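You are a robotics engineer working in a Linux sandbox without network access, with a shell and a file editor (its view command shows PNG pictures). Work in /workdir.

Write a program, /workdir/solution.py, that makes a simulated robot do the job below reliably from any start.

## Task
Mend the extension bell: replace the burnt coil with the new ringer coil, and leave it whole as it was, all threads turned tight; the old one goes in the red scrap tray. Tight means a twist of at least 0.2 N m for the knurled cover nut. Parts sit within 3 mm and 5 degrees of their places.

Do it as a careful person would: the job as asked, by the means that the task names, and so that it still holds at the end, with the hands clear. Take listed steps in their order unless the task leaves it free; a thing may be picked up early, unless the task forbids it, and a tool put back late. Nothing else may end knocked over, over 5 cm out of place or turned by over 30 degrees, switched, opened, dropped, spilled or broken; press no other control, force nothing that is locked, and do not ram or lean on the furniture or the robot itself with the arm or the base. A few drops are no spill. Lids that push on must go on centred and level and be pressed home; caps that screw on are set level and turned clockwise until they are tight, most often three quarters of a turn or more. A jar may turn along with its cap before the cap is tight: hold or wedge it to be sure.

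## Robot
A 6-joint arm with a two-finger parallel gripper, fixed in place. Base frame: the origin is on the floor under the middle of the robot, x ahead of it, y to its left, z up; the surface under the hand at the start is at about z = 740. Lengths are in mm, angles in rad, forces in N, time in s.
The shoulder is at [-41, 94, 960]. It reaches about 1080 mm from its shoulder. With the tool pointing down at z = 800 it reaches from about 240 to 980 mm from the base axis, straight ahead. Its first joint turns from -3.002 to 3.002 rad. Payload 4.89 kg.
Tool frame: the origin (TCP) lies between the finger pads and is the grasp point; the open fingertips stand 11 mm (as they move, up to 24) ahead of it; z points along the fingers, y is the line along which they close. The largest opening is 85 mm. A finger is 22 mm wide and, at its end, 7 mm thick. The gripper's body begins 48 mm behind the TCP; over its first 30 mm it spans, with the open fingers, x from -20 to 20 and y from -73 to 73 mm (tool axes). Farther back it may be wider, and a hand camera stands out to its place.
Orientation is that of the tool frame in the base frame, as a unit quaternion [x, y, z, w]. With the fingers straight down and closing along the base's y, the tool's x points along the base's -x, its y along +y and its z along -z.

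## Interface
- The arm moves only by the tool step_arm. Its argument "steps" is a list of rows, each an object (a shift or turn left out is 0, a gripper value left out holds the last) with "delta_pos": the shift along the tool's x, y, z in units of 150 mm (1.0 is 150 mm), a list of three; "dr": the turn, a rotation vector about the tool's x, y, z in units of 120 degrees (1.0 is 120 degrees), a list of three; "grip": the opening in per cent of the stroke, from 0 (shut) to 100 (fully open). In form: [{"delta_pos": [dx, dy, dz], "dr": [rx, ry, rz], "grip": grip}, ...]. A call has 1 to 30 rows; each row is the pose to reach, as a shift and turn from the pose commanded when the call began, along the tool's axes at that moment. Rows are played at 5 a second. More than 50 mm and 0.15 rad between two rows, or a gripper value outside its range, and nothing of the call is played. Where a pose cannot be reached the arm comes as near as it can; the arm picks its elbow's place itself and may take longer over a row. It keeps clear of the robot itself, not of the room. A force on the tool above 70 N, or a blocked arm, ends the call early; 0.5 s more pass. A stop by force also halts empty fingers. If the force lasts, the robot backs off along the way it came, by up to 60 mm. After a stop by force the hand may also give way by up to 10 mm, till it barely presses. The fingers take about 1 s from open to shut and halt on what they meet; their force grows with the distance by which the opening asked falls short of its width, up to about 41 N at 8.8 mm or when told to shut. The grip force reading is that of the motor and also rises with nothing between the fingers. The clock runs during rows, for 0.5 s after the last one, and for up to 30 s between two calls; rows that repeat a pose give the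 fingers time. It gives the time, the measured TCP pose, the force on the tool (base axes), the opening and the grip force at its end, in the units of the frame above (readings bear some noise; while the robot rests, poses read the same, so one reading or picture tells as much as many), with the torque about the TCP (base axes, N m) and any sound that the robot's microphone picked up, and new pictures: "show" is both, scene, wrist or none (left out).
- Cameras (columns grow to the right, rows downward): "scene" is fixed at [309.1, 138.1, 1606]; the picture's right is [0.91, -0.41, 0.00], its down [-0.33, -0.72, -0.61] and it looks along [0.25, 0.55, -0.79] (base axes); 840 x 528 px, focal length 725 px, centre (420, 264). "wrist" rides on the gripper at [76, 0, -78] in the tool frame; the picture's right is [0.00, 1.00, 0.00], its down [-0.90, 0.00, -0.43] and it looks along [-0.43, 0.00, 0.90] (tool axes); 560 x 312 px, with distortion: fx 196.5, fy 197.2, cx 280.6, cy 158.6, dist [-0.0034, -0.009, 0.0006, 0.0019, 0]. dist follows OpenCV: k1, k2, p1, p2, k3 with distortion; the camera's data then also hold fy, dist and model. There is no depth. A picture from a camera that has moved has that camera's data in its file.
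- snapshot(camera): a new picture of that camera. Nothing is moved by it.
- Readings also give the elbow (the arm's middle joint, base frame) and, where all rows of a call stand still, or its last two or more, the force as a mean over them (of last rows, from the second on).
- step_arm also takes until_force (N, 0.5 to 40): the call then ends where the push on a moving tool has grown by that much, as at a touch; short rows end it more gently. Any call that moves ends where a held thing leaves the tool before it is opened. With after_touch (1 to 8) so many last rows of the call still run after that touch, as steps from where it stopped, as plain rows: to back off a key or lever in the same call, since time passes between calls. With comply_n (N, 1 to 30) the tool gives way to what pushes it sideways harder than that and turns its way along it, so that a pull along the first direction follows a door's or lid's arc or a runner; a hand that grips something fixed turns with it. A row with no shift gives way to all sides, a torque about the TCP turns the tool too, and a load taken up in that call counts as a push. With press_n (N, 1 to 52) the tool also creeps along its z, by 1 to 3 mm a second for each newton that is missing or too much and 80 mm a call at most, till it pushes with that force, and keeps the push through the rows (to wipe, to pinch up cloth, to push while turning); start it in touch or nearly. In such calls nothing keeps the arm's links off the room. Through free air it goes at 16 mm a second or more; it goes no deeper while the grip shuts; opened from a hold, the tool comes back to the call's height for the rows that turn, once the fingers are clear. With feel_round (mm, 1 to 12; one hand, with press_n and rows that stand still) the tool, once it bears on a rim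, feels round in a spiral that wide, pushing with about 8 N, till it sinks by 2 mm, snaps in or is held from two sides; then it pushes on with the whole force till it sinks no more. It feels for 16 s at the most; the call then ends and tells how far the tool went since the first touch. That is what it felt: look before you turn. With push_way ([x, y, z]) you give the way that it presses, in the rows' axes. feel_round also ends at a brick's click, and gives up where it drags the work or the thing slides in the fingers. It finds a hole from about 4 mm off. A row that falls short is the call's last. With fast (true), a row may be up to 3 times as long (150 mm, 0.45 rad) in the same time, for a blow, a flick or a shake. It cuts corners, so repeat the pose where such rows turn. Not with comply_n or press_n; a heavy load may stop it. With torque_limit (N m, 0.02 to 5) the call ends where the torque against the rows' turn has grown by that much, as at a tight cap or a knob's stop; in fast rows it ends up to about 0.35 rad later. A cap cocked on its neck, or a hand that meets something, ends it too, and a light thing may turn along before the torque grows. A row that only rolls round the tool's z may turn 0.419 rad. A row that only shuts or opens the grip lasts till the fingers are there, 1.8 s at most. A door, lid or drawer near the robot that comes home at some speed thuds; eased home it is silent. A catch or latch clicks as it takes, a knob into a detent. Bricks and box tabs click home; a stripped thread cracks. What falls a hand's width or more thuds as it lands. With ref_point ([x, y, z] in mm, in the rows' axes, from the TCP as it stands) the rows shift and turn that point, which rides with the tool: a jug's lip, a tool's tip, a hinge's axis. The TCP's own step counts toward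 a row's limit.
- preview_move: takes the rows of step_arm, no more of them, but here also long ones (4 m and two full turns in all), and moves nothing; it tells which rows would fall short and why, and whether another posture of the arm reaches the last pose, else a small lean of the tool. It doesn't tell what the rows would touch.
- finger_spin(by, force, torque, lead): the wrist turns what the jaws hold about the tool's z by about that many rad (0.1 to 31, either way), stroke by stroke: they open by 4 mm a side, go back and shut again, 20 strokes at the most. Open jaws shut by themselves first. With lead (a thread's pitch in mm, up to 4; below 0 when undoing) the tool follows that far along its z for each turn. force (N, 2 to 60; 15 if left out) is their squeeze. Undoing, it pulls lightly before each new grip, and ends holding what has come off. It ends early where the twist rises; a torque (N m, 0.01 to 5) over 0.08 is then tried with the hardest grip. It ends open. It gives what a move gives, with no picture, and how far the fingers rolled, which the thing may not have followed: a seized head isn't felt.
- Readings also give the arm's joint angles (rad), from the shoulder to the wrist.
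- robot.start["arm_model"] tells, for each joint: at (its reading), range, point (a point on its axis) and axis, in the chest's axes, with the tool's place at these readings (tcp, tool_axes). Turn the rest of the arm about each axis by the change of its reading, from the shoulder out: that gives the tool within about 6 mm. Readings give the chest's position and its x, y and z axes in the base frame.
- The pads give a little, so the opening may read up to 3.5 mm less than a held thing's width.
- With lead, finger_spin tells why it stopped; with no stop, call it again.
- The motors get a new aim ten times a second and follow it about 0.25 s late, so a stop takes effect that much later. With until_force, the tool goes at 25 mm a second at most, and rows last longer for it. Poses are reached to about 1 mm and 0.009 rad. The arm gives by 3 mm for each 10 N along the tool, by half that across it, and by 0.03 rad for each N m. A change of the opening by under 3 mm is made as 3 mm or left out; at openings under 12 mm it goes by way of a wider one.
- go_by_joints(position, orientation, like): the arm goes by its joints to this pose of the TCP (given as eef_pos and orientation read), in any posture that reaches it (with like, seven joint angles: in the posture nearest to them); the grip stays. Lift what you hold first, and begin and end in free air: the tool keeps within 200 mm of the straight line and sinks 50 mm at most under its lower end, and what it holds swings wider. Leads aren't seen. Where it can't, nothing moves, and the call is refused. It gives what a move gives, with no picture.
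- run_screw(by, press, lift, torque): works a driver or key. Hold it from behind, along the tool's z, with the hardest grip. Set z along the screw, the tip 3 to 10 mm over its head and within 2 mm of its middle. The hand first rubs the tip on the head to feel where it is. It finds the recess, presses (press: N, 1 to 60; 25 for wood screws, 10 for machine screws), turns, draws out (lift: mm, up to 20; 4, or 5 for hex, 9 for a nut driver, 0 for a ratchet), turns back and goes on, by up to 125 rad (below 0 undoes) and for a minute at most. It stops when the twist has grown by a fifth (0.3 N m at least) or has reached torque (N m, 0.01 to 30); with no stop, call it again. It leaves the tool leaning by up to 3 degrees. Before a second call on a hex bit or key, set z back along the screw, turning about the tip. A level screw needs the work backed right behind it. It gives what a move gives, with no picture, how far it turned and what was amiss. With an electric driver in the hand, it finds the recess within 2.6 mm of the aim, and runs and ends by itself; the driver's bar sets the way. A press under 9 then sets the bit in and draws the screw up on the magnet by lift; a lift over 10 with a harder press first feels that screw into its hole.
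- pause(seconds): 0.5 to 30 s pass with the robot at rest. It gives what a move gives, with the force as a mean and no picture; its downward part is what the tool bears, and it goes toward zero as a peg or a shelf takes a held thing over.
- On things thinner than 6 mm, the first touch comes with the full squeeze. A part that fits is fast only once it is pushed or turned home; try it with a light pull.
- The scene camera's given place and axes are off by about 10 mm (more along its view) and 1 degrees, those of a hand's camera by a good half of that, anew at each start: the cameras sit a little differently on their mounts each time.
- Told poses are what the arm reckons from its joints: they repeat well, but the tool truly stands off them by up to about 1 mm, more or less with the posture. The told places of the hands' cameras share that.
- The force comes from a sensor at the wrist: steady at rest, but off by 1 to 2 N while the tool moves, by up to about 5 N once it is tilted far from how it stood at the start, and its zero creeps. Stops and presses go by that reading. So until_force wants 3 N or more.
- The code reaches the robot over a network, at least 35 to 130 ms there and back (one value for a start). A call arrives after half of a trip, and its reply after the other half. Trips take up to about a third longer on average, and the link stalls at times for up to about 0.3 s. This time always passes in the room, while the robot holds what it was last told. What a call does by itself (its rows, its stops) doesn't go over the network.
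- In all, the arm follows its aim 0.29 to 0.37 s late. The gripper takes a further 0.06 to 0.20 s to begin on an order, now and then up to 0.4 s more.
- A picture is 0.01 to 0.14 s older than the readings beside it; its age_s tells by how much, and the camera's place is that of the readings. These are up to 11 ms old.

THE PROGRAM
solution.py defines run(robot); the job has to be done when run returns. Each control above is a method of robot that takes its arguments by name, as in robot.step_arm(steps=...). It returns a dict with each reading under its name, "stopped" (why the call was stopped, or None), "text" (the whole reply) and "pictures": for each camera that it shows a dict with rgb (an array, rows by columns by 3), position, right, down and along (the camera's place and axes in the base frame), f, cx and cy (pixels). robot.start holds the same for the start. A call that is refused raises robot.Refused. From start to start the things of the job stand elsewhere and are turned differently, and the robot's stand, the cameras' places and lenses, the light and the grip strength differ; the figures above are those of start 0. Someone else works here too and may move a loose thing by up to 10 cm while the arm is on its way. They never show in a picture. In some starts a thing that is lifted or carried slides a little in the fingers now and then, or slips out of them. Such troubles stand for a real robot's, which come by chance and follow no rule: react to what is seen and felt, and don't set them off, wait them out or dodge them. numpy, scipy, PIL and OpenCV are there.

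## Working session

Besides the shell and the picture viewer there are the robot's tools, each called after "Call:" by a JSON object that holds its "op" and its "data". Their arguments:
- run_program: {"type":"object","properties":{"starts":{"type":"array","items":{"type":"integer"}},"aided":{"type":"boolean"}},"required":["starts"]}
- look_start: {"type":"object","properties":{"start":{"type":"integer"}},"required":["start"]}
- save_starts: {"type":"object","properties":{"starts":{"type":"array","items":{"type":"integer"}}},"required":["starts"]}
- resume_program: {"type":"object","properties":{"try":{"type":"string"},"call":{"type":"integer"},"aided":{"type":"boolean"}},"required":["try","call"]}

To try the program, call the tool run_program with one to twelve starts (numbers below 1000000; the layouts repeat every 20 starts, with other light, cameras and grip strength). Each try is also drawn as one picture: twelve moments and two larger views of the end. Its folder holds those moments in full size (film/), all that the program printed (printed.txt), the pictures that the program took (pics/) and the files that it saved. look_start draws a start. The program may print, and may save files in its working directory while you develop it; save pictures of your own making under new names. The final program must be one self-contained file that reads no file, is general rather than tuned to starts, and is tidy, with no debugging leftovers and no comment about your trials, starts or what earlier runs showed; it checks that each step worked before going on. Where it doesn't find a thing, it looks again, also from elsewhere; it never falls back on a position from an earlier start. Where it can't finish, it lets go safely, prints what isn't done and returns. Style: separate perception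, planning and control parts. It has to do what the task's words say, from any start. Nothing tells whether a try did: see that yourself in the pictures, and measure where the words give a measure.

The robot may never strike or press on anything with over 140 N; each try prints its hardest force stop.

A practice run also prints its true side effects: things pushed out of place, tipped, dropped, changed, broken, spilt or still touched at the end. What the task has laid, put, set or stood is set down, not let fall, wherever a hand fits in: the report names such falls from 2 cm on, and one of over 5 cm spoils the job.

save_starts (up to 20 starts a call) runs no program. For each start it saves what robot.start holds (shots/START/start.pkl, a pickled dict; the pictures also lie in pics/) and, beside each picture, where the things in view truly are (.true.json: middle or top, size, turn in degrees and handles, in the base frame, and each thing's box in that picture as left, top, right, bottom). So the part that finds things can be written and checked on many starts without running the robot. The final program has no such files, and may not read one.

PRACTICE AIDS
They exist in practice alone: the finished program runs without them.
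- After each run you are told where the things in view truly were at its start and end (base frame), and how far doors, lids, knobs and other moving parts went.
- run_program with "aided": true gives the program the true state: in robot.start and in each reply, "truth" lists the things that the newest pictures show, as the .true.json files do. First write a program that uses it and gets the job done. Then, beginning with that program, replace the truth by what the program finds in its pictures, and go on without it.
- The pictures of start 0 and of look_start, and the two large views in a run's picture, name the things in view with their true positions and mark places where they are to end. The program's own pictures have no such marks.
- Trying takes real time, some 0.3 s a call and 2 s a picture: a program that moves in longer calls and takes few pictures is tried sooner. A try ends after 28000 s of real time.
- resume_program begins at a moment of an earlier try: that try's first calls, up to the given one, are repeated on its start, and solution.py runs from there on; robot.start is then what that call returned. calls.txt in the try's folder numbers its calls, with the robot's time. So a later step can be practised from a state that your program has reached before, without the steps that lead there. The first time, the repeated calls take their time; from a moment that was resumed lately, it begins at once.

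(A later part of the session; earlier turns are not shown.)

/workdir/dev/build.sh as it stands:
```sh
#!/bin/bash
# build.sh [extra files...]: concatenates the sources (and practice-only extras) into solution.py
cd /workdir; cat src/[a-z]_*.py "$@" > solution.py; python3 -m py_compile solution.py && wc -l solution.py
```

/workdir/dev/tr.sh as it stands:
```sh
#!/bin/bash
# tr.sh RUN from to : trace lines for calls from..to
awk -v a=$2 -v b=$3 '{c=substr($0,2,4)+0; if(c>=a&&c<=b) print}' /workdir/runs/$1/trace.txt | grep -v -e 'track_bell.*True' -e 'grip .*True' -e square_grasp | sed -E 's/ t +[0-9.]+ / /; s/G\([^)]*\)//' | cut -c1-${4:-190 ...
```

```bash
cd /workdir; dev/build.sh dev/rec.py; python -c "import solution"; cat dev/res.py dev/t16.py dev/st.py dev/tl.py
```

```text
1927 solution.py
"""res.py PATTERN: summary of runs from logs (aided truth)"""
from tl import *
import re
for r in runs(*sys.argv[1:]):
    T=open(f'/workdir/runs/{r}/trace.txt').read()
    marks={}
    for sh,m in re.findall(r'locate (\w+) [^\n]*,([\d.]+)\)',T): marks.setdefault(sh,[]).append(float(m))
    L=load(r); F=max(np.linalg.norm(x[2]['force']) for x in L)
    print(r,'feel',T.count('feel_for_hole'),'hunt',T.count(' hunt '),'regr',T.count(' regrasp '),'Fmax %.0f'%F,{k:(min(v),round(float(np.median(v)),2)) for k,v in marks.items()})
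"""offline: nut searches of the 013 runs"""
from st import *
for r,cs,cs2 in (('013_start45',[230,232,234],None),('013_start47',[145,147,149],[151,153,155]),('013_start41',[132,134,136],[138,140,142]),('013_start41',[256,258,260],[262,264,266]),('012_start22',[99,101,103],[105,107,109])):
    L,st,site,P=world(r); m=mount_of(r); sc=S.Scout(types.SimpleNamespace(arm=None,site=site,planner=P))
    for k,c in enumerate((cs,cs2)):
        if not c: continue
        c=[x+(L[x][0]!='snapshot') for x in c]; vs=[mkview(L[x][2],m) for x in c if L[x][0]=='snapshot']; t=tr(L[c[-1]][2],'knurled cover nut'); t=t[0] if t else None
        site.nut.lost=True; site.nut.pose=tool(L[c[0]][2]); t0=time.time()
        p,mk=sc._seek(site.nut,vs,S.origin(site.nut.pose),170 if k==0 else 40)
        print(r,c,p[:3,3].round(1),round(math.degrees(math.acos(p[2,2]))),round(mk,2),t and (t['centre'],t['tilt']),'%.1fs'%(time.time()-t0))
"""rebuilds site/planner of a run"""
from tl import *
def world(r):
    L=load(r); st=pickle.load(open(f'/workdir/runs/{r}/state.pkl','rb'))
    site=S.Site(); site.bell=st['bell']; site.tray=st['tray']; site.foreign=st['foreign'].astype(np.float32); site.bare=st['bare']; site.corner=st['corner']
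    kin=S.Kinematics(L[0][2]); return L,st,site,S.Planner(site,kin)
def mapim(site,pts=()):
    h=site.heights(); im=np.zeros(h.shape+(3,),np.uint8); im[site.bare]=(200,170,120); im[h>0]=np.stack([60+h.clip(0,190),40+0*h,200-h.clip(0,190)],-1)[h>0]
    for p in pts: cv2.circle(im,tuple(int(x) for x in site.cells(np.array(p))),5,(0,255,0),-1)
    return np.ascontiguousarray(im[::-1][100:600,100:600])
"""offline test helpers"""
import sys,glob,os,pickle,math,time,types
import numpy as np, cv2
from logs import *
np.set_printoptions(suppress=True,linewidth=220,precision=2)
S=types.ModuleType('S'); sys.modules['S']=S
exec(compile(''.join(open(f).read() for f in sorted(glob.glob('/workdir/src/[a-z]_*.py'))),'S','exec'),S.__dict__)
from scipy.spatial.transform import Rotation as Rot
def tool(rep): return S.make_pose(rep['eef_pos'],Rot.from_quat(rep['orientation']).as_matrix())
def mkview(rep,mount):
    v=S.View(rep['pictures']['wrist'],mount); v.rep=rep
    for b in S.finger_blocks(rep['gripper_width']): v.hide(S.place(tool(rep),b))
    return v
def tr(rep,name): return [t for t in rep['truth'] if t['name']==name]
def tB(rep):
    t=tr(rep,'bell base')[0]; return S.flat_pose([t['centre'][0],t['centre'][1],740],math.radians(t['yaw']))
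def draw(v,items,sc=2,crop=None,mask=True):
    im=cv2.resize(v.rgb,None,fx=sc,fy=sc,interpolation=cv2.INTER_CUBIC).clip(0,255)*1.15
    if mask: im[cv2.resize(v.clear,None,fx=sc,fy=sc)<0.5]+=(0,0,50)
    im=im.clip(0,255).astype(np.uint8); c=None
    for shape,pose,col in items:
        P,eye=S.facing(shape,pose[None],v); px,n,ok,out=(a[0] for a in S.edge_pixels(shape,P,eye,v))
        for p,nn in zip(px[ok],n[ok]):
            q=(p+0.5)*sc-0.5; t=np.array([nn[1],-nn[0]])*2
            cv2.line(im,tuple(int(x*16) for x in q-t),tuple(int(x*16) for x in q+t),col,1,cv2.LINE_AA,4)
        c=v.project(pose[None,:3,3])[0]*sc
    if crop:
        im=cv2.getRectSubPix(im,(crop,crop),(float(round(c[0])),float(round(c[1]))))
    return im
SHAPES={'ringer coil':S.COIL,'burnt coil':S.BURNT_COIL,'coil cover':S.COVER,'yoke bar':S.YOKE,'knurled cover nut':S.NUT}
def mount_of(r):
    m=S.Mount()
    if os.path.exists(f'/workdir/runs/{r}/state.pkl'): m.error=pickle.load(open(f'/workdir/runs/{r}/state.pkl','rb'))['mount']
    else: m.error=pickle.load(open('/workdir/dev/cache/calib1.pkl','rb'))[r][0]
    return m
def runs(*pats): return sorted(os.path.basename(os.path.dirname(f)) for p in pats for f in glob.glob(f'/workdir/runs/{p}/log.pkl'))
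```

Call:
{"op": "run_program", "data": {"starts": [50,44,42,51,52,53]}}

```text
start 50: the program ran to its end; ended at 563 s after 305 calls; force stops 0; side effects: none; picture: runs/014_start50/film.png
truly, at the start (base frame, mm): bell base middle [670.0, 525.0, 777.0], turned -106.0 degrees; ringer coil middle [705.0, 704.0, 756.0], turned -13.0 degrees; coil cover middle [630.0, 536.0, 777.0], turned -106.0 degrees; knurled cover nut middle [630.0, 536.0, 810.0], turned -106.0 degrees; red scrap tray top [735.0, 285.0, 744.0], turned -93.0 degrees
truly, at the end (base frame, mm): bell base middle [669.0, 525.0, 777.0], turned -106.0 degrees; coil cover middle [630.0, 536.0, 777.0], turned -106.0 degrees; knurled cover nut middle [630.0, 536.0, 810.0], turned -134.0 degrees; burnt coil middle [735.0, 285.0, 760.0], turned -106.0 degrees; red scrap tray top [735.0, 285.0, 744.0], turned -93.0 degrees; bell leaflet middle [908.0, 595.0, 873.0], turned -84.0 degrees; scrap tray middle [735.0, 285.0, 752.0], turned -93.0 degrees
c 172 t 311.2  Trouble: the yoke bar is not where it was.
c 304 t 558.2  The nut is tight at 0.43 N m.
c 304 t 558.2  The bell is mended.

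start 44: the program ran to its end; ended at 543 s after 306 calls; force stops 0; side effects: none; picture: runs/014_start44/film.png
truly, at the start (base frame, mm): bell base middle [714.0, 485.0, 777.0], turned -75.0 degrees; ringer coil middle [653.0, 706.0, 756.0], turned 83.0 degrees; coil cover middle [675.0, 474.0, 777.0], turned -75.0 degrees; knurled cover nut middle [675.0, 474.0, 810.0], turned -75.0 degrees; red scrap tray top [735.0, 285.0, 744.0], turned -93.0 degrees; scrap tray middle [735.0, 285.0, 752.0], turned -93.0 degrees; case cover middle [685.0, 20.0, 778.0], turned -88.0 degrees
truly, at the end (base frame, mm): bell base middle [714.0, 485.0, 777.0], turned -75.0 degrees; coil cover middle [674.0, 473.0, 777.0], turned -74.0 degrees; knurled cover nut middle [675.0, 474.0, 810.0], turned -69.0 degrees; burnt coil middle [735.0, 284.0, 760.0], turned -74.0 degrees; red scrap tray top [735.0, 285.0, 744.0], turned -93.0 degrees; scrap tray middle [735.0, 285.0, 752.0], turned -93.0 degrees; bell leaflet middle [947.0, 486.0, 873.0], turned -91.0 degrees
c 207 t 349.1  Trouble: it slipped out of the fingers.
c 305 t 538.2  The nut is tight at 0.34 N m.
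c 305 t 538.2  The bell is mended.

start 42: the program ran to its end; ended at 475 s after 277 calls; force stops 0; side effects: none; picture: runs/014_start42/film.png
truly, at the start (base frame, mm): bell base middle [488.0, 512.0, 777.0], turned -89.0 degrees; ringer coil middle [504.0, 668.0, 756.0], turned 22.0 degrees; coil cover middle [447.0, 512.0, 777.0], turned -89.0 degrees; knurled cover nut middle [447.0, 512.0, 810.0], turned -89.0 degrees; red scrap tray top [635.0, 335.0, 744.0], turned -93.0 degrees; case cover middle [585.0, 70.0, 778.0], turned -88.0 degrees; scrap tray middle [635.0, 335.0, 752.0], turned -93.0 degrees
truly, at the end (base frame, mm): bell base middle [488.0, 512.0, 777.0], turned -89.0 degrees; coil cover middle [447.0, 511.0, 777.0], turned -89.0 degrees; knurled cover nut middle [447.0, 511.0, 810.0], turned -98.0 degrees; burnt coil middle [635.0, 334.0, 760.0], turned -89.0 degrees; red scrap tray top [635.0, 335.0, 744.0], turned -93.0 degrees; scrap tray middle [635.0, 335.0, 752.0], turned -93.0 degrees; bell leaflet middle [830.0, 669.0, 873.0], turned -75.0 degrees
c 276 t 470.6  The nut is tight at 0.39 N m.
c 276 t 470.6  The bell is mended.

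start 51: the program ran to its end; ended at 481 s after 273 calls; force stops 0; side effects: none; picture: runs/014_start51/film.png
truly, at the start (base frame, mm): bell base middle [401.0, -428.0, 777.0], turned -83.0 degrees; ringer coil middle [738.0, -400.0, 756.0], turned 80.0 degrees; coil cover middle [361.0, -434.0, 777.0], turned -83.0 degrees; knurled cover nut middle [360.0, -434.0, 810.0], turned -83.0 degrees; red scrap tray top [332.0, -707.0, 744.0], turned -138.0 degrees; scrap tray middle [332.0, -707.0, 752.0], turned -138.0 degrees; bell leaflet middle [583.0, -692.0, 873.0], turned -136.0 degrees
truly, at the end (base frame, mm): bell base middle [401.0, -428.0, 777.0], turned -83.0 degrees; coil cover middle [361.0, -434.0, 777.0], turned -82.0 degrees; knurled cover nut middle [361.0, -434.0, 810.0], turned 69.0 degrees; burnt coil middle [331.0, -707.0, 760.0], turned -82.0 degrees; scrap tray middle [332.0, -707.0, 752.0], turned -138.0 degrees; bell leaflet middle [583.0, -692.0, 873.0], turned -136.0 degrees
c 272 t 476.1  The nut is tight at 0.41 N m.
c 272 t 476.1  The bell is mended.

start 52: the program ran to its end; ended at 470 s after 277 calls; force stops 0; side effects: none; picture: runs/014_start52/film.png
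truly, at the start (base frame, mm): bell base middle [446.0, 492.0, 777.0], turned -51.0 degrees; ringer coil middle [675.0, 474.0, 756.0], turned 72.0 degrees; coil cover middle [414.0, 467.0, 777.0], turned -51.0 degrees; knurled cover nut middle [414.0, 467.0, 810.0], turned -51.0 degrees; red scrap tray top [635.0, 235.0, 744.0], turned -93.0 degrees
truly, at the end (base frame, mm): bell base middle [446.0, 492.0, 777.0], turned -51.0 degrees; coil cover middle [415.0, 466.0, 777.0], turned -50.0 degrees; knurled cover nut middle [414.0, 466.0, 810.0], turned -75.0 degrees; burnt coil middle [635.0, 233.0, 760.0], turned -50.0 degrees; red scrap tray top [635.0, 235.0, 744.0], turned -93.0 degrees; scrap tray middle [635.0, 235.0, 752.0], turned -93.0 degrees
c 276 t 465.9  The nut is tight at 0.36 N m.
c 276 t 465.9  The bell is mended.

start 53: the program ran to its end; ended at 580 s after 310 calls; force stops 0; side effects: none; picture: runs/014_start53/film.png
truly, at the start (base frame, mm): bell base middle [567.0, 620.0, 777.0], turned -44.0 degrees; ringer coil middle [570.0, 811.0, 756.0], turned -107.0 degrees; coil cover middle [538.0, 591.0, 777.0], turned -44.0 degrees; knurled cover nut middle [538.0, 591.0, 810.0], turned -44.0 degrees; red scrap tray top [735.0, 335.0, 744.0], turned -93.0 degrees; scrap tray middle [735.0, 335.0, 752.0], turned -93.0 degrees
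truly, at the end (base frame, mm): bell base middle [567.0, 620.0, 777.0], turned -44.0 degrees; coil cover middle [538.0, 591.0, 777.0], turned -44.0 degrees; knurled cover nut middle [538.0, 591.0, 810.0], turned 140.0 degrees; burnt coil middle [735.0, 335.0, 760.0], turned -44.0 degrees; red scrap tray top [735.0, 335.0, 744.0], turned -93.0 degrees; scrap tray middle [735.0, 335.0, 752.0], turned -93.0 degrees; bell leaflet middle [926.0, 526.0, 873.0], turned -92.0 degrees
c  28 t  49.9  Trouble: the cover nut is not where it was.
c 309 t 575.1  The nut is tight at 0.39 N m.
c 309 t 575.1  The bell is mended.
```

```bash
cd /workdir/dev; ./tr.sh 014_start53 20 70 170 | head -40; ./tr.sh 014_start50 168 200 170 | head -24; cat show.py crops.py
```

```text
c  20   seek_pattern bell (v4,v6,v20,v8,v10,v12,v14,v16,v18) [571.48 624.27 740.  ] 40 -> (<571.0 622.9 740.0 h-43.9 t0.0>,0.71)
c  20   calibrate <571.0 622.9 740.0 h-43.9 t0.0> (v4,v6,v20,v8,v10,v12,v14,v16,v18) -> <566.0 620.2 740.0 h-44.0 t0.0>
c  20 find_tray  (v4,v6,v20,v8,v10,v12,v14,v16,v18)
c  20   seek_pattern tray (v4,v6,v20,v8,v10,v12,v14,v16,v18) [566.03 620.21 740.  ] 500 -> (<735.1 337.8 740.0 h-89.1 t0.0>,0.70) [1.9s]
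c  26   seek_pattern tray (v22,v24,v26) [566.03 620.21 740.  ] 300 -> (<734.6 335.5 740.0 h-90.8 t0.0>,0.91)
c  26 seek_standing copper28 (v4,v6,v20,v8,v10,v12,v14,v16,v18) [(54429, 3)] -> (<569.7 811.2 756.0 h0.0 t0.0>,0.91)
c  26   locate copper28 <569.7 811.2 756.0 h0.0 t0.0> (v4,v6,v20,v8,v10,v12,v14,v16,v18) -> (<569.7 811.2 756.0 h0.0 t0.0>,0.91)
c  26 take_off  cover nut !! Trouble the cover nut is not where it was
c  26   take  cover nut !! Trouble the cover nut is not where it was
c  26     _grasp  cover nut  !! Trouble the cover nut is not where it was
c  27       confirm  cover nut !! Trouble the cover nut is not where it was
c  28         locate steel25 <537.9 590.8 810.0 h-44.2 t0.0> (v28) -> (<541.2 593.7 810.0 h-44.2 t0.0>,0.56)
c  28         locate steel25 <537.9 590.8 810.0 h-44.2 t0.0> (v28) -> (<538.0 591.0 810.0 h-44.2 t0.0>,0.62)
c  28 PRINT Trouble: the cover nut is not where it was.
c  28 recover 
c  28 take_off  cover nut
c  28   take  cover nut
c  28     hunt  cover nut
c  34       seek steel25 (v30,v32,v34) -> (<538.9 592.4 811.6 h-49.1 t13.9>,0.64) [4.1s]
c  34       _look_closely  cover nut <538.9 592.4 811.6 h-49.1 t13.9> (v30,v32,v34) -> <538.3 591.6 811.2 h-40.7 t7.4>
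c  40         seek steel25 (v36,v38,v40) -> (<538.3 591.6 811.2 h-40.7 t7.4>,0.64)
c  40         settled steel25 <538.3 591.6 811.2 h-40.7 t7.4> (v36,v38,v40) 814.00 -> <538.3 591.6 811.2 h-40.7 t7.4>
c  40         right_way_up steel25 <538.3 591.6 811.2 h-40.7 t7.4> (v36,v38,v40,v30,v32,v34) -> <538.3 591.6 811.2 h-40.7 t7.4>
c  40     _grasp  cover nut 
c  41       confirm  cover nut -> <537.9 590.9 810.0 h-44.0 t0.0>
c  42         locate steel25 <537.9 590.9 810.0 h-44.0 t0.0> (v42) -> (<538.3 590.9 810.0 h-44.0 t0.0>,0.61)
c  42         locate steel25 <537.9 590.9 810.0 h-44.0 t0.0> (v42) -> (<538.2 590.9 810.0 h-44.0 t0.0>,0.61)
c  43       feel  <537.9 590.9 828.5 h-141.5 t180.0> 5 -> False
c  45       locate steel25 <537.9 590.9 810.0 h-44.0 t0.0> (v45) -> (<538.1 591.1 810.0 h-44.0 t0.0>,0.63)
c  46     _unscrew  0.00
c  48       _regrip  2.85 0.46 -> -0.01
c  57       _regrip  2.85 1.37 -> -0.01
c  66       _regrip  2.85 2.27 -> 0.00
c 170   _check_seated  new coil (v170)
c 170     locate copper28 <621.7 510.6 772.0 h-106.6 t0.0> (v170) -> (<621.7 511.2 772.0 h-106.6 t0.0>,0.69)
c 170 fit  yoke bar !! Trouble the yoke bar is not where it was
c 170   take  yoke bar !! Trouble the yoke bar is not where it was
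c 170     _grasp  yoke bar  !! Trouble the yoke bar is not where it was
c 171       confirm  yoke bar !! Trouble the yoke bar is not where it was
c 172         locate steel80 <493.2 470.2 744.5 h-106.6 t0.0> (v172) -> (<499.4 467.2 744.5 h-101.6 t0.0>,0.03)
c 172         locate steel80 <493.2 470.2 744.5 h-106.6 t0.0> (v172) -> (<501.3 474.8 744.5 h-99.0 t0.0>,0.03)
c 172 PRINT Trouble: the yoke bar is not where it was.
c 172 recover 
c 172 fit  yoke bar
c 172   hunt  yoke bar
c 178     seek steel80 (v174,v176,v178) -> (<533.7 415.4 746.6 h75.3 t21.8>,0.76) [5.6s]
c 178     _look_closely  yoke bar <533.7 415.4 746.6 h75.3 t21.8> (v174,v176,v178) -> <533.7 415.9 744.5 h-105.4 t0.0>
c 184       seek steel80 (v180,v182,v184) -> (<533.8 416.0 744.1 h74.7 t0.6>,0.82) [1.8s]
c 184       settled steel80 <533.8 416.0 744.1 h74.7 t0.6> (v180,v182,v184) 740.00 -> <533.7 415.9 744.5 h74.6 t0.0>
c 184         locate steel80 <533.8 416.0 744.5 h74.7 t0.0> (v180,v182,v184) -> (<533.7 415.9 744.5 h74.6 t0.0>,0.82)
c 184       right_way_up steel80 <533.7 415.9 744.5 h74.6 t0.0> (v180,v182,v184,v174,v176,v178) -> <533.7 415.9 744.5 h74.6 t0.0>
c 184   take  yoke bar
c 184     _grasp  yoke bar 
c 185       confirm  yoke bar -> <533.6 415.7 744.5 h-105.3 t0.0>
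c 186         locate steel80 <533.7 415.9 744.5 h-105.4 t0.0> (v186) -> (<533.6 415.7 744.5 h-105.3 t0.0>,0.86)
c 186         locate steel80 <533.7 415.9 744.5 h-105.4 t0.0> (v186) -> (<533.6 415.7 744.5 h-105.3 t0.0>,0.86)
c 187       feel  <533.6 415.7 766.1 h-105.3 t180.0> 5 -> False
"""show.py RUN call[,call..] [crop scale cols]: draws the located poses (from the trace) on those views"""
from tl import *
import re
r=sys.argv[1]; L=load(r); st=pickle.load(open(f'/workdir/runs/{r}/state.pkl','rb')); m=S.Mount(); m.error=st['mount']
crop=int(sys.argv[3]) if len(sys.argv)>3 else 420; sc=int(sys.argv[4]) if len(sys.argv)>4 else 3; cols=int(sys.argv[5]) if len(sys.argv)>5 else 4
FOUND=st.get('found',[]); SH={'steel25':S.NUT,'steel80':S.YOKE,'beige102':S.COVER,'copper28':S.COIL,'black28':S.BURNT_COIL}
ims=[];lab=[]
for c in map(int,sys.argv[2].split(',')):
    v=mkview(L[c][2],m); its=[(SH[n],p,col) for (n,p,mk,vs),col in zip([f for f in FOUND if c in f[3]],[(0,255,0),(255,0,255),(0,255,255),(255,255,0)]*9)]
    ims.append(draw(v,its,sc,crop) if its and crop else draw(v,its,sc if not crop else 1)); lab.append(f'{c} '+' '.join(f'{f[2]:.2f}' for f in FOUND if c in f[3]))
    print(c,L[c][2]['eef_pos'],[(t['name'],t['centre'],t['yaw'],t['tilt']) for t in L[c][2].get('truth',[]) if 'centre' in t and t['name'] in('ringer coil','burnt coil','coil cover','yoke bar','knurled cover nut')])
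sheet(ims,'/workdir/pics/v.png',cols,lab)
"""crops.py NAME run:c1,c2 ... : crops round the true place of a thing"""
from tl import *
NM={'nut':'knurled cover nut','cover':'coil cover','yoke':'yoke bar','burnt':'burnt coil','coil':'ringer coil'}
nm=NM[sys.argv[1]]; ims=[];lab=[]; size=64 if sys.argv[1]=='nut' else 130 if sys.argv[1] in('cover','yoke') else 90
for a in sys.argv[2:]:
    r,cs=a.split(':'); L=load(r); m=mount_of(r)
    for c in map(int,cs.split(',')):
        if L[c][0]!='snapshot': c+=1
        if L[c][0]!='snapshot': continue
        v=mkview(L[c][2],m); t=tr(L[c][2],nm)
        if not t: continue
        t=t[-1]; p=v.project(np.array([t['centre']]))[0]
        im=cv2.getRectSubPix(v.rgb.clip(0,255).astype(np.uint8),(size,size),(float(p[0]),float(p[1])))
        ims.append(cv2.resize(im,(210,210),interpolation=cv2.INTER_CUBIC)); lab.append(f"{r[-2:]} {c} t{t['tilt']}")
sheet(ims,'/workdir/pics/v.png',6,lab); print(t)
```

View /workdir/runs/014_start53/film.png

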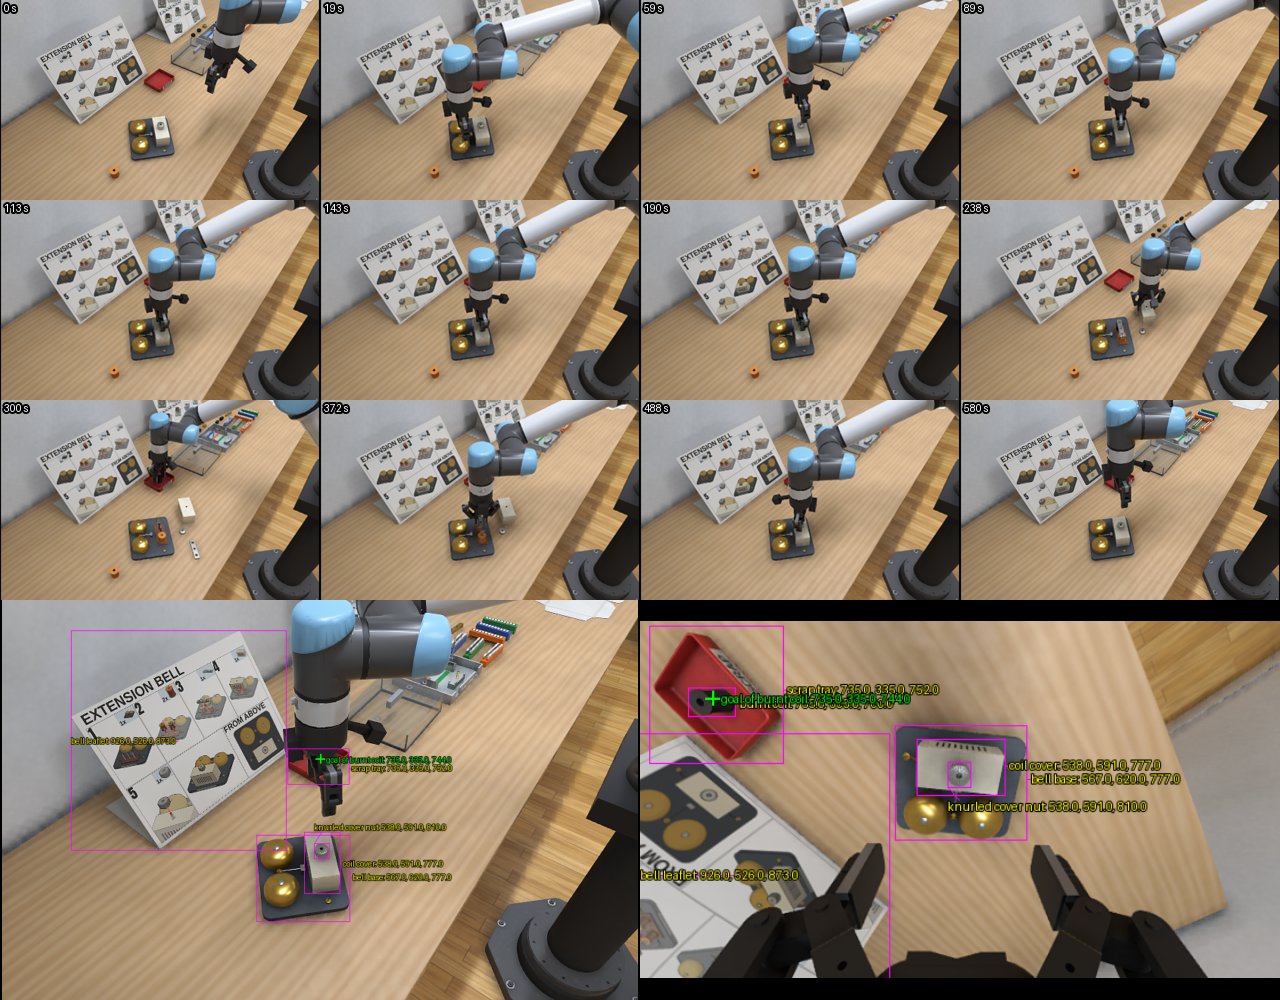

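```bash
cd /workdir/dev; ls ../runs | grep 013; grep -h "seek steel25" ../runs/013_start4*/trace.txt | head -30; python crops.py nut 013_start45:230,232,234 013_start47:145,147,149,151,153,155 013_start41:132,134,136,138,140,142,256,258,260,262,264,266 012_start22:22,24,28; cat drop.py
```

```text
013_start41
013_start45
013_start47
013_start49
c 136 t 236.1     seek steel25 (v132,v134,v136) -> (<423.5 547.1 818.9 h-7.1 t18.3>,0.55)
c 142 t 247.6     seek steel25 (v138,v140,v142) -> (<424.9 545.8 821.1 h-5.5 t16.7>,0.56)
c 151 t 266.2     seek steel25 (v147,v149,v151) -> (<449.0 518.1 784.6 h60.2 t72.4>,0.56)
c 157 t 277.9     seek steel25 (v153,v155,v157) -> (<426.8 531.1 802.8 h3.6 t25.3>,0.51)
c 171 t 304.6     seek steel25 (v167,v169,v171) -> (<473.0 561.5 790.7 h147.1 t82.4>,0.56)
c 177 t 316.1     seek steel25 (v173,v175,v177) -> (<427.6 543.3 807.1 h-112.5 t16.8>,0.50)
c 183 t 327.6     seek steel25 (v179,v181,v183) -> (<431.8 564.8 791.0 h52.5 t94.3>,0.54)
c 189 t 340.4     seek steel25 (v185,v187,v189) -> (<428.5 535.4 814.6 h133.2 t89.9>,0.52)
c 198 t 362.7     seek steel25 (v194,v196,v198) -> (<423.5 546.1 818.5 h-8.1 t25.4>,0.57)
c 204 t 374.3     seek steel25 (v200,v202,v204) -> (<428.5 528.7 816.0 h155.2 t78.9>,0.54)
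c 213 t 396.7     seek steel25 (v209,v211,v213) -> (<434.7 588.4 746.7 h53.9 t85.1>,0.56)
c 219 t 409.0     seek steel25 (v215,v217,v219) -> (<461.3 559.8 786.6 h140.2 t111.0>,0.47)
c 225 t 420.9     seek steel25 (v221,v223,v225) -> (<465.4 511.0 761.1 h-14.2 t38.5>,0.58)
c 231 t 433.3     seek steel25 (v227,v229,v231) -> (<421.8 544.4 809.3 h-147.3 t14.4>,0.57)
c 261 t 494.0     seek steel25 (v257,v259,v261) -> (<390.9 562.2 751.3 h-24.6 t20.4>,0.74)
c 267 t 505.9     seek steel25 (v263,v265,v267) -> (<391.6 561.2 751.6 h66.8 t149.1>,0.66)
c 282 t 534.4     seek steel25 (v278,v280,v282) -> (<390.7 562.1 750.7 h5.5 t19.3>,0.73)
c 288 t 546.2     seek steel25 (v284,v286,v288) -> (<391.2 561.5 751.5 h-3.4 t26.6>,0.66)
c 302 t 570.1     seek steel25 (v298,v300,v302) -> (<390.3 561.6 750.9 h5.5 t20.3>,0.74)
c 308 t 581.8     seek steel25 (v304,v306,v308) -> (<391.2 561.6 751.4 h0.7 t26.1>,0.67)
c 131 t 220.1     seek steel25 (v127,v129,v131) -> (<585.5 507.6 753.7 h57.6 t88.9>,0.62)
c 137 t 231.6     seek steel25 (v133,v135,v137) -> (<623.5 498.6 806.2 h-124.3 t22.7>,0.51)
c 152 t 257.4     seek steel25 (v148,v150,v152) -> (<608.8 509.2 781.9 h61.3 t76.0>,0.56)
c 158 t 268.3     seek steel25 (v154,v156,v158) -> (<621.7 497.5 808.6 h11.9 t28.1>,0.56)
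c 234 t 402.8     seek steel25 (v230,v232,v234) -> (<609.3 459.6 796.3 h131.6 t109.6>,0.57)
c 240 t 414.2     seek steel25 (v236,v238,v240) -> (<624.6 482.2 755.6 h147.9 t62.6>,0.52)
c 149 t 248.6     seek steel25 (v145,v147,v149) -> (<412.4 824.8 749.1 h12.1 t6.6>,0.53)
c 155 t 260.0     seek steel25 (v151,v153,v155) -> (<414.8 822.6 747.9 h2.9 t40.7>,0.55)
{'name': 'knurled cover nut', 'centre': [447.0, 512.0, 810.0], 'size': [26.0, 26.0, 16.0], 'yaw': -89.0, 'tilt': 0, 'foot_top_z': [802.0, 818.0]}

# ---- practice only: drops the nut along its way to see how it lands ----
def mend(site, scout, fitter):
    import random
    arm, hand, nut = fitter.arm, fitter.hand, site.nut
    views = persevere(fitter, scout.survey)
    persevere(fitter, scout.find_tray, views)
    scout.find_new_coil(views); site.survey(views)
    rnd = random.Random(int(origin(site.bell)[0] * 1000)); res = []
    for k in range(14):
        persevere(fitter, fitter.take, nut)
        way = rnd.choice(['front', 'end']); low = rnd.choice([0, 1])
        d = rnd.uniform(22, 62) if way == 'front' else rnd.uniform(48, 105)
        dirn = site.bell[:3, :3] @ (-Y if way == 'front' else X * rnd.choice([-1, 1]))
        edge = 25 if way == 'front' else 51
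        def at(s):
            h = 82 if not low else 65 if s < edge + 17 else 16 if s < (39 if way == 'front' else 90) + 17 else 5
            p = origin(site.seat_of(nut)) + s * dirn; p[2] = TABLE + h + 8
            return make_pose(p - pointing_down(hd) @ origin(hand.in_hand), pointing_down(hd))
        hd = fitter._easy_heading(origin(site.bell))
        if low:
            hand.travel(hand.above(shifted(at(d), 0 * Z))); 
            hd = math.atan2(dirn[1], dirn[0]); hd += math.pi * (abs(wrapped(hd - fitter._easy_heading(origin(site.bell)))) > math.pi / 2)
            hand.travel(hand.above(at(d))); arm.feel(at(d)); hand.let_go(); arm.open(33)
        else:
            hand.travel(at(d - 60)); arm.held_width = None
            rows = [arm._row(at(d - 60 + 22 * i), 45 if i >= 2 else None) for i in range(1, 6)]
            arm._read(arm.robot.step_arm(steps=rows)); arm.aim = arm.pose; hand.let_go()
        arm.robot.pause(seconds=4); arm.move(backed(arm.aim, 60))
        hand.travel(fitter.planner.viewpoint(origin(arm.aim), 0.0, 230), 85)
        t = [t for t in arm.robot.snapshot(camera='wrist')['truth'] if t['name'] == 'knurled cover nut']
        if t:
            q = np.array(t[0]['centre']) - origin(site.seat_of(nut))
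            res.append(f"{way[0]}{'LH'[1-low]}{d:.0f}:{q@dirn:.0f},{q@np.cross(Z,dirn):.0f},{q[2]+70:.0f}/{t[0]['tilt']}")
        else:
            res.append(f"{way[0]}{'LH'[1-low]}{d:.0f}:gone")
        open('drops.txt', 'w').write(' '.join(res) + '\n')
        if not t or t[0]['centre'][2] < 700: break
        if t[0]['tilt'] in (0, 180): nut.pose = make_pose(t[0]['centre'])
        else: nut.lost = True; nut.pose = make_pose(t[0]['centre'])
    yield
```

View /workdir/pics/v.png

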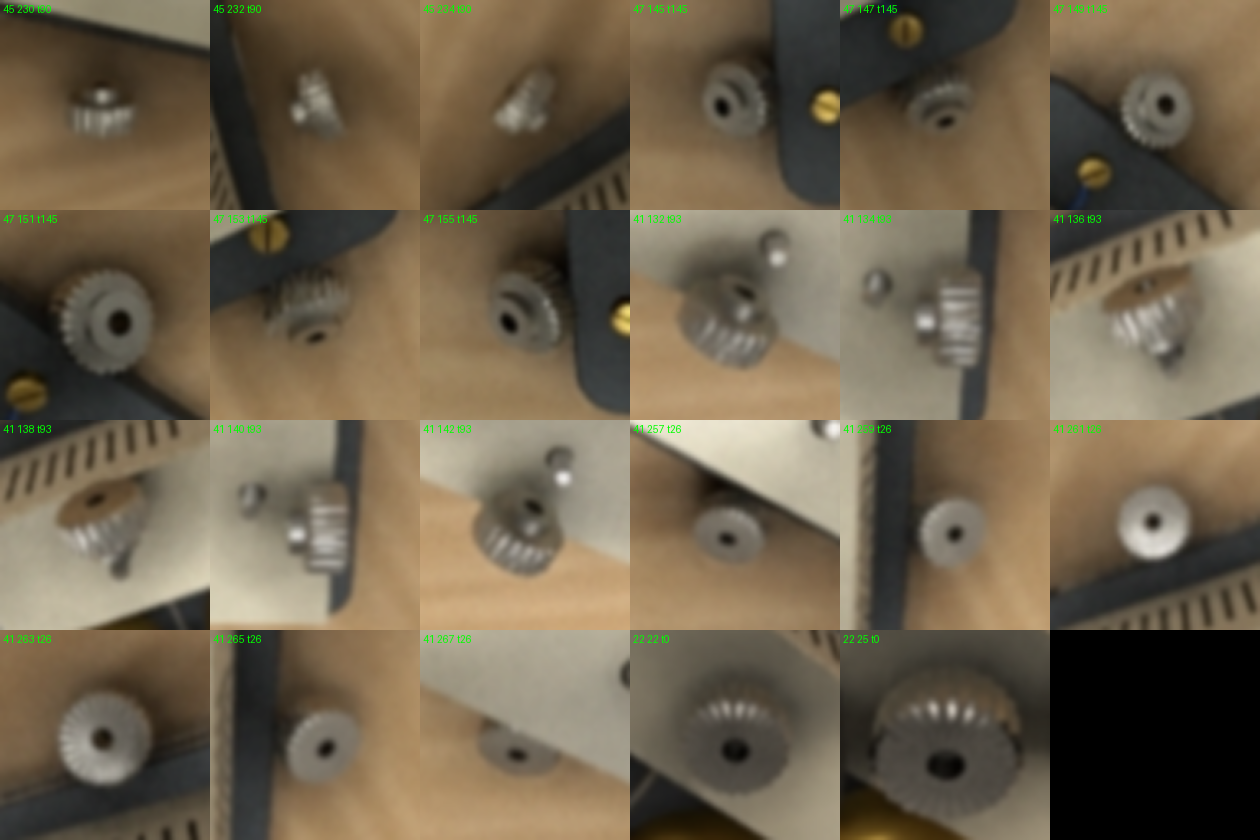

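```bash
cd /workdir; dev/build.sh dev/rec.py dev/meddle.py; df -h /workdir | tail -1; du -sh runs
```

```text
1949 solution.py
/dev/vda        252G  4.3G   77G   6% /
2.9G	runs
```

Call:
{"op": "run_program", "data": {"starts": [1,2,3,5,6,7], "aided": true}}

```text
start 1: the program ran to its end; ended at 561 s after 303 calls; force stops 0; side effects: none; picture: runs/015_start1/film.png
truly, at the start (base frame, mm): bell base middle [467.0, 508.0, 777.0], turned -125.0 degrees; ringer coil middle [727.0, 458.0, 756.0], turned 26.0 degrees; coil cover middle [434.0, 532.0, 777.0], turned -125.0 degrees; knurled cover nut middle [434.0, 532.0, 810.0], turned -125.0 degrees; red scrap tray top [685.0, 335.0, 744.0], turned -93.0 degrees
truly, at the end (base frame, mm): bell base middle [467.0, 508.0, 777.0], turned -125.0 degrees; coil cover middle [434.0, 532.0, 777.0], turned -125.0 degrees; knurled cover nut middle [434.0, 532.0, 810.0], turned 80.0 degrees; burnt coil middle [684.0, 333.0, 760.0], turned -124.0 degrees; red scrap tray top [685.0, 335.0, 744.0], turned -93.0 degrees; scrap tray middle [685.0, 335.0, 752.0], turned -93.0 degrees
c 302 t 556.1  The bell is mended.

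start 2: the program ran to its end; ended at 542 s after 284 calls; force stops 0; side effects: none; picture: runs/015_start2/film.png
truly, at the start (base frame, mm): bell base middle [488.0, 512.0, 777.0], turned -89.0 degrees; ringer coil middle [504.0, 668.0, 756.0], turned 22.0 degrees; coil cover middle [447.0, 512.0, 777.0], turned -89.0 degrees; knurled cover nut middle [447.0, 512.0, 810.0], turned -89.0 degrees; red scrap tray top [635.0, 335.0, 744.0], turned -93.0 degrees; scrap tray middle [635.0, 335.0, 752.0], turned -93.0 degrees
truly, at the end (base frame, mm): bell base middle [488.0, 512.0, 777.0], turned -89.0 degrees; ringer coil middle [447.0, 539.0, 772.0], turned -89.0 degrees; ringer coil middle [482.0, 484.0, 770.0], turned -160.0 degrees; yoke bar middle [333.0, 627.0, 744.0], turned -89.0 degrees; coil cover middle [324.0, 437.0, 764.0], turned -89.0 degrees; knurled cover nut middle [344.0, 537.0, 748.0], turned 100.0 degrees; burnt coil middle [616.0, 366.0, 760.0], turned -81.0 degrees; red scrap tray top [635.0, 335.0, 744.0], turned -93.0 degrees; scrap tray middle [635.0, 335.0, 752.0], turned -93.0 degrees; bell leaflet middle [830.0, 669.0, 873.0], turned -75.0 degrees
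c 283 t 535.7  Stopped: a step failed time after time. Not done: fit the new coil, fit the yoke, fit the cover, screw the nut tight.

start 3: the program ran to its end; ended at 689 s after 351 calls; force stops 0; side effects: none; picture: runs/015_start3/film.png
truly, at the start (base frame, mm): bell base middle [730.0, 572.0, 777.0], turned -78.0 degrees; ringer coil middle [673.0, 712.0, 756.0], turned 126.0 degrees; coil cover middle [690.0, 564.0, 777.0], turned -78.0 degrees; knurled cover nut middle [690.0, 564.0, 810.0], turned -78.0 degrees; red scrap tray top [735.0, 285.0, 744.0], turned -93.0 degrees; case cover middle [685.0, 20.0, 778.0], turned -88.0 degrees; scrap tray middle [735.0, 285.0, 752.0], turned -93.0 degrees
truly, at the end (base frame, mm): bell base middle [730.0, 572.0, 777.0], turned -78.0 degrees; coil cover middle [690.0, 564.0, 777.0], turned -78.0 degrees; knurled cover nut middle [553.0, 534.0, 753.0], turned -138.0 degrees; burnt coil middle [735.0, 284.0, 760.0], turned -77.0 degrees; red scrap tray top [735.0, 285.0, 744.0], turned -93.0 degrees; scrap tray middle [735.0, 285.0, 752.0], turned -93.0 degrees; bell leaflet middle [965.0, 572.0, 873.0], turned -95.0 degrees; case cover middle [685.0, 20.0, 778.0], turned -88.0 degrees
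c 350 t 683.5  Stopped: a step failed time after time. Not done: screw the nut tight.

start 5: the program ran to its end; ended at 398 s after 197 calls; force stops 0; side effects: none; picture: runs/015_start5/film.png
truly, at the start (base frame, mm): bell base middle [657.0, 481.0, 777.0], turned -122.0 degrees; ringer coil middle [656.0, 662.0, 756.0], turned 29.0 degrees; coil cover middle [623.0, 503.0, 777.0], turned -122.0 degrees; knurled cover nut middle [623.0, 503.0, 810.0], turned -122.0 degrees; red scrap tray top [685.0, 235.0, 744.0], turned -93.0 degrees
truly, at the end (base frame, mm): bell base middle [657.0, 481.0, 777.0], turned -122.0 degrees; ringer coil middle [656.0, 662.0, 756.0], turned 29.0 degrees; coil cover middle [622.0, 503.0, 777.0], turned -122.0 degrees; knurled cover nut middle [504.0, 566.0, 753.0], turned -171.0 degrees; red scrap tray top [685.0, 235.0, 744.0], turned -93.0 degrees; bell leaflet middle [905.0, 507.0, 873.0], turned -88.0 degrees; scrap tray middle [685.0, 235.0, 752.0], turned -93.0 degrees
c 196 t 392.3  Stopped: a step failed time after time. Not done: take off the nut, take off the cover, take off the yoke, scrap the burnt coil, fit the new coil, fit the yoke, fit the cover, screw the nut tight.

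start 6: the program ran to its end; ended at 675 s after 326 calls; force stops 0; side effects: none; picture: runs/015_start6/film.png
truly, at the start (base frame, mm): bell base middle [513.0, 484.0, 777.0], turned -133.0 degrees; ringer coil middle [412.0, 658.0, 756.0], turned 83.0 degrees; coil cover middle [483.0, 512.0, 777.0], turned -133.0 degrees; knurled cover nut middle [483.0, 512.0, 810.0], turned -133.0 degrees; red scrap tray top [635.0, 285.0, 744.0], turned -93.0 degrees; case cover middle [585.0, 20.0, 778.0], turned -88.0 degrees; scrap tray middle [635.0, 285.0, 752.0], turned -93.0 degrees
truly, at the end (base frame, mm): bell base middle [513.0, 484.0, 777.0], turned -133.0 degrees; ringer coil middle [412.0, 658.0, 756.0], turned 83.0 degrees; coil cover middle [483.0, 512.0, 777.0], turned -133.0 degrees; knurled cover nut middle [318.0, 569.0, 753.0], turned 42.0 degrees; red scrap tray top [635.0, 285.0, 744.0], turned -93.0 degrees; scrap tray middle [635.0, 285.0, 752.0], turned -93.0 degrees; bell leaflet middle [847.0, 452.0, 873.0], turned -92.0 degrees
c 324 t 665.8  Stopped: a step failed time after time. Not done: take off the nut, take off the cover, take off the yoke, scrap the burnt coil, fit the new coil, fit the yoke, fit the cover, screw the nut tight.

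start 7: the program ran to its end; ended at 706 s after 363 calls; force stops 0; side effects: none; picture: runs/015_start7/film.png
truly, at the start (base frame, mm): bell base middle [456.0, 727.0, 777.0], turned -86.0 degrees; ringer coil middle [575.0, 641.0, 756.0], turned -93.0 degrees; coil cover middle [415.0, 724.0, 777.0], turned -86.0 degrees; knurled cover nut middle [415.0, 724.0, 810.0], turned -86.0 degrees; red scrap tray top [635.0, 435.0, 744.0], turned -93.0 degrees; scrap tray middle [635.0, 435.0, 752.0], turned -93.0 degrees; case cover middle [585.0, 170.0, 778.0], turned -88.0 degrees
truly, at the end (base frame, mm): bell base middle [456.0, 727.0, 777.0], turned -86.0 degrees; ringer coil middle [413.0, 751.0, 772.0], turned -86.0 degrees; ringer coil middle [417.0, 697.0, 772.0], turned 179.0 degrees; yoke bar middle [431.0, 620.0, 757.0], turned -143.0 degrees; coil cover middle [299.0, 612.0, 764.0], turned -99.0 degrees; knurled cover nut middle [330.0, 702.0, 748.0], turned -152.0 degrees; burnt coil middle [635.0, 433.0, 760.0], turned -86.0 degrees; red scrap tray top [635.0, 435.0, 744.0], turned -93.0 degrees; scrap tray middle [635.0, 435.0, 752.0], turned -93.0 degrees; bell leaflet middle [767.0, 745.0, 873.0], turned -80.0 degrees
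c 362 t 700.5  Stopped: a step failed time after time. Not done: fit the yoke, fit the cover, screw the nut tight.
```

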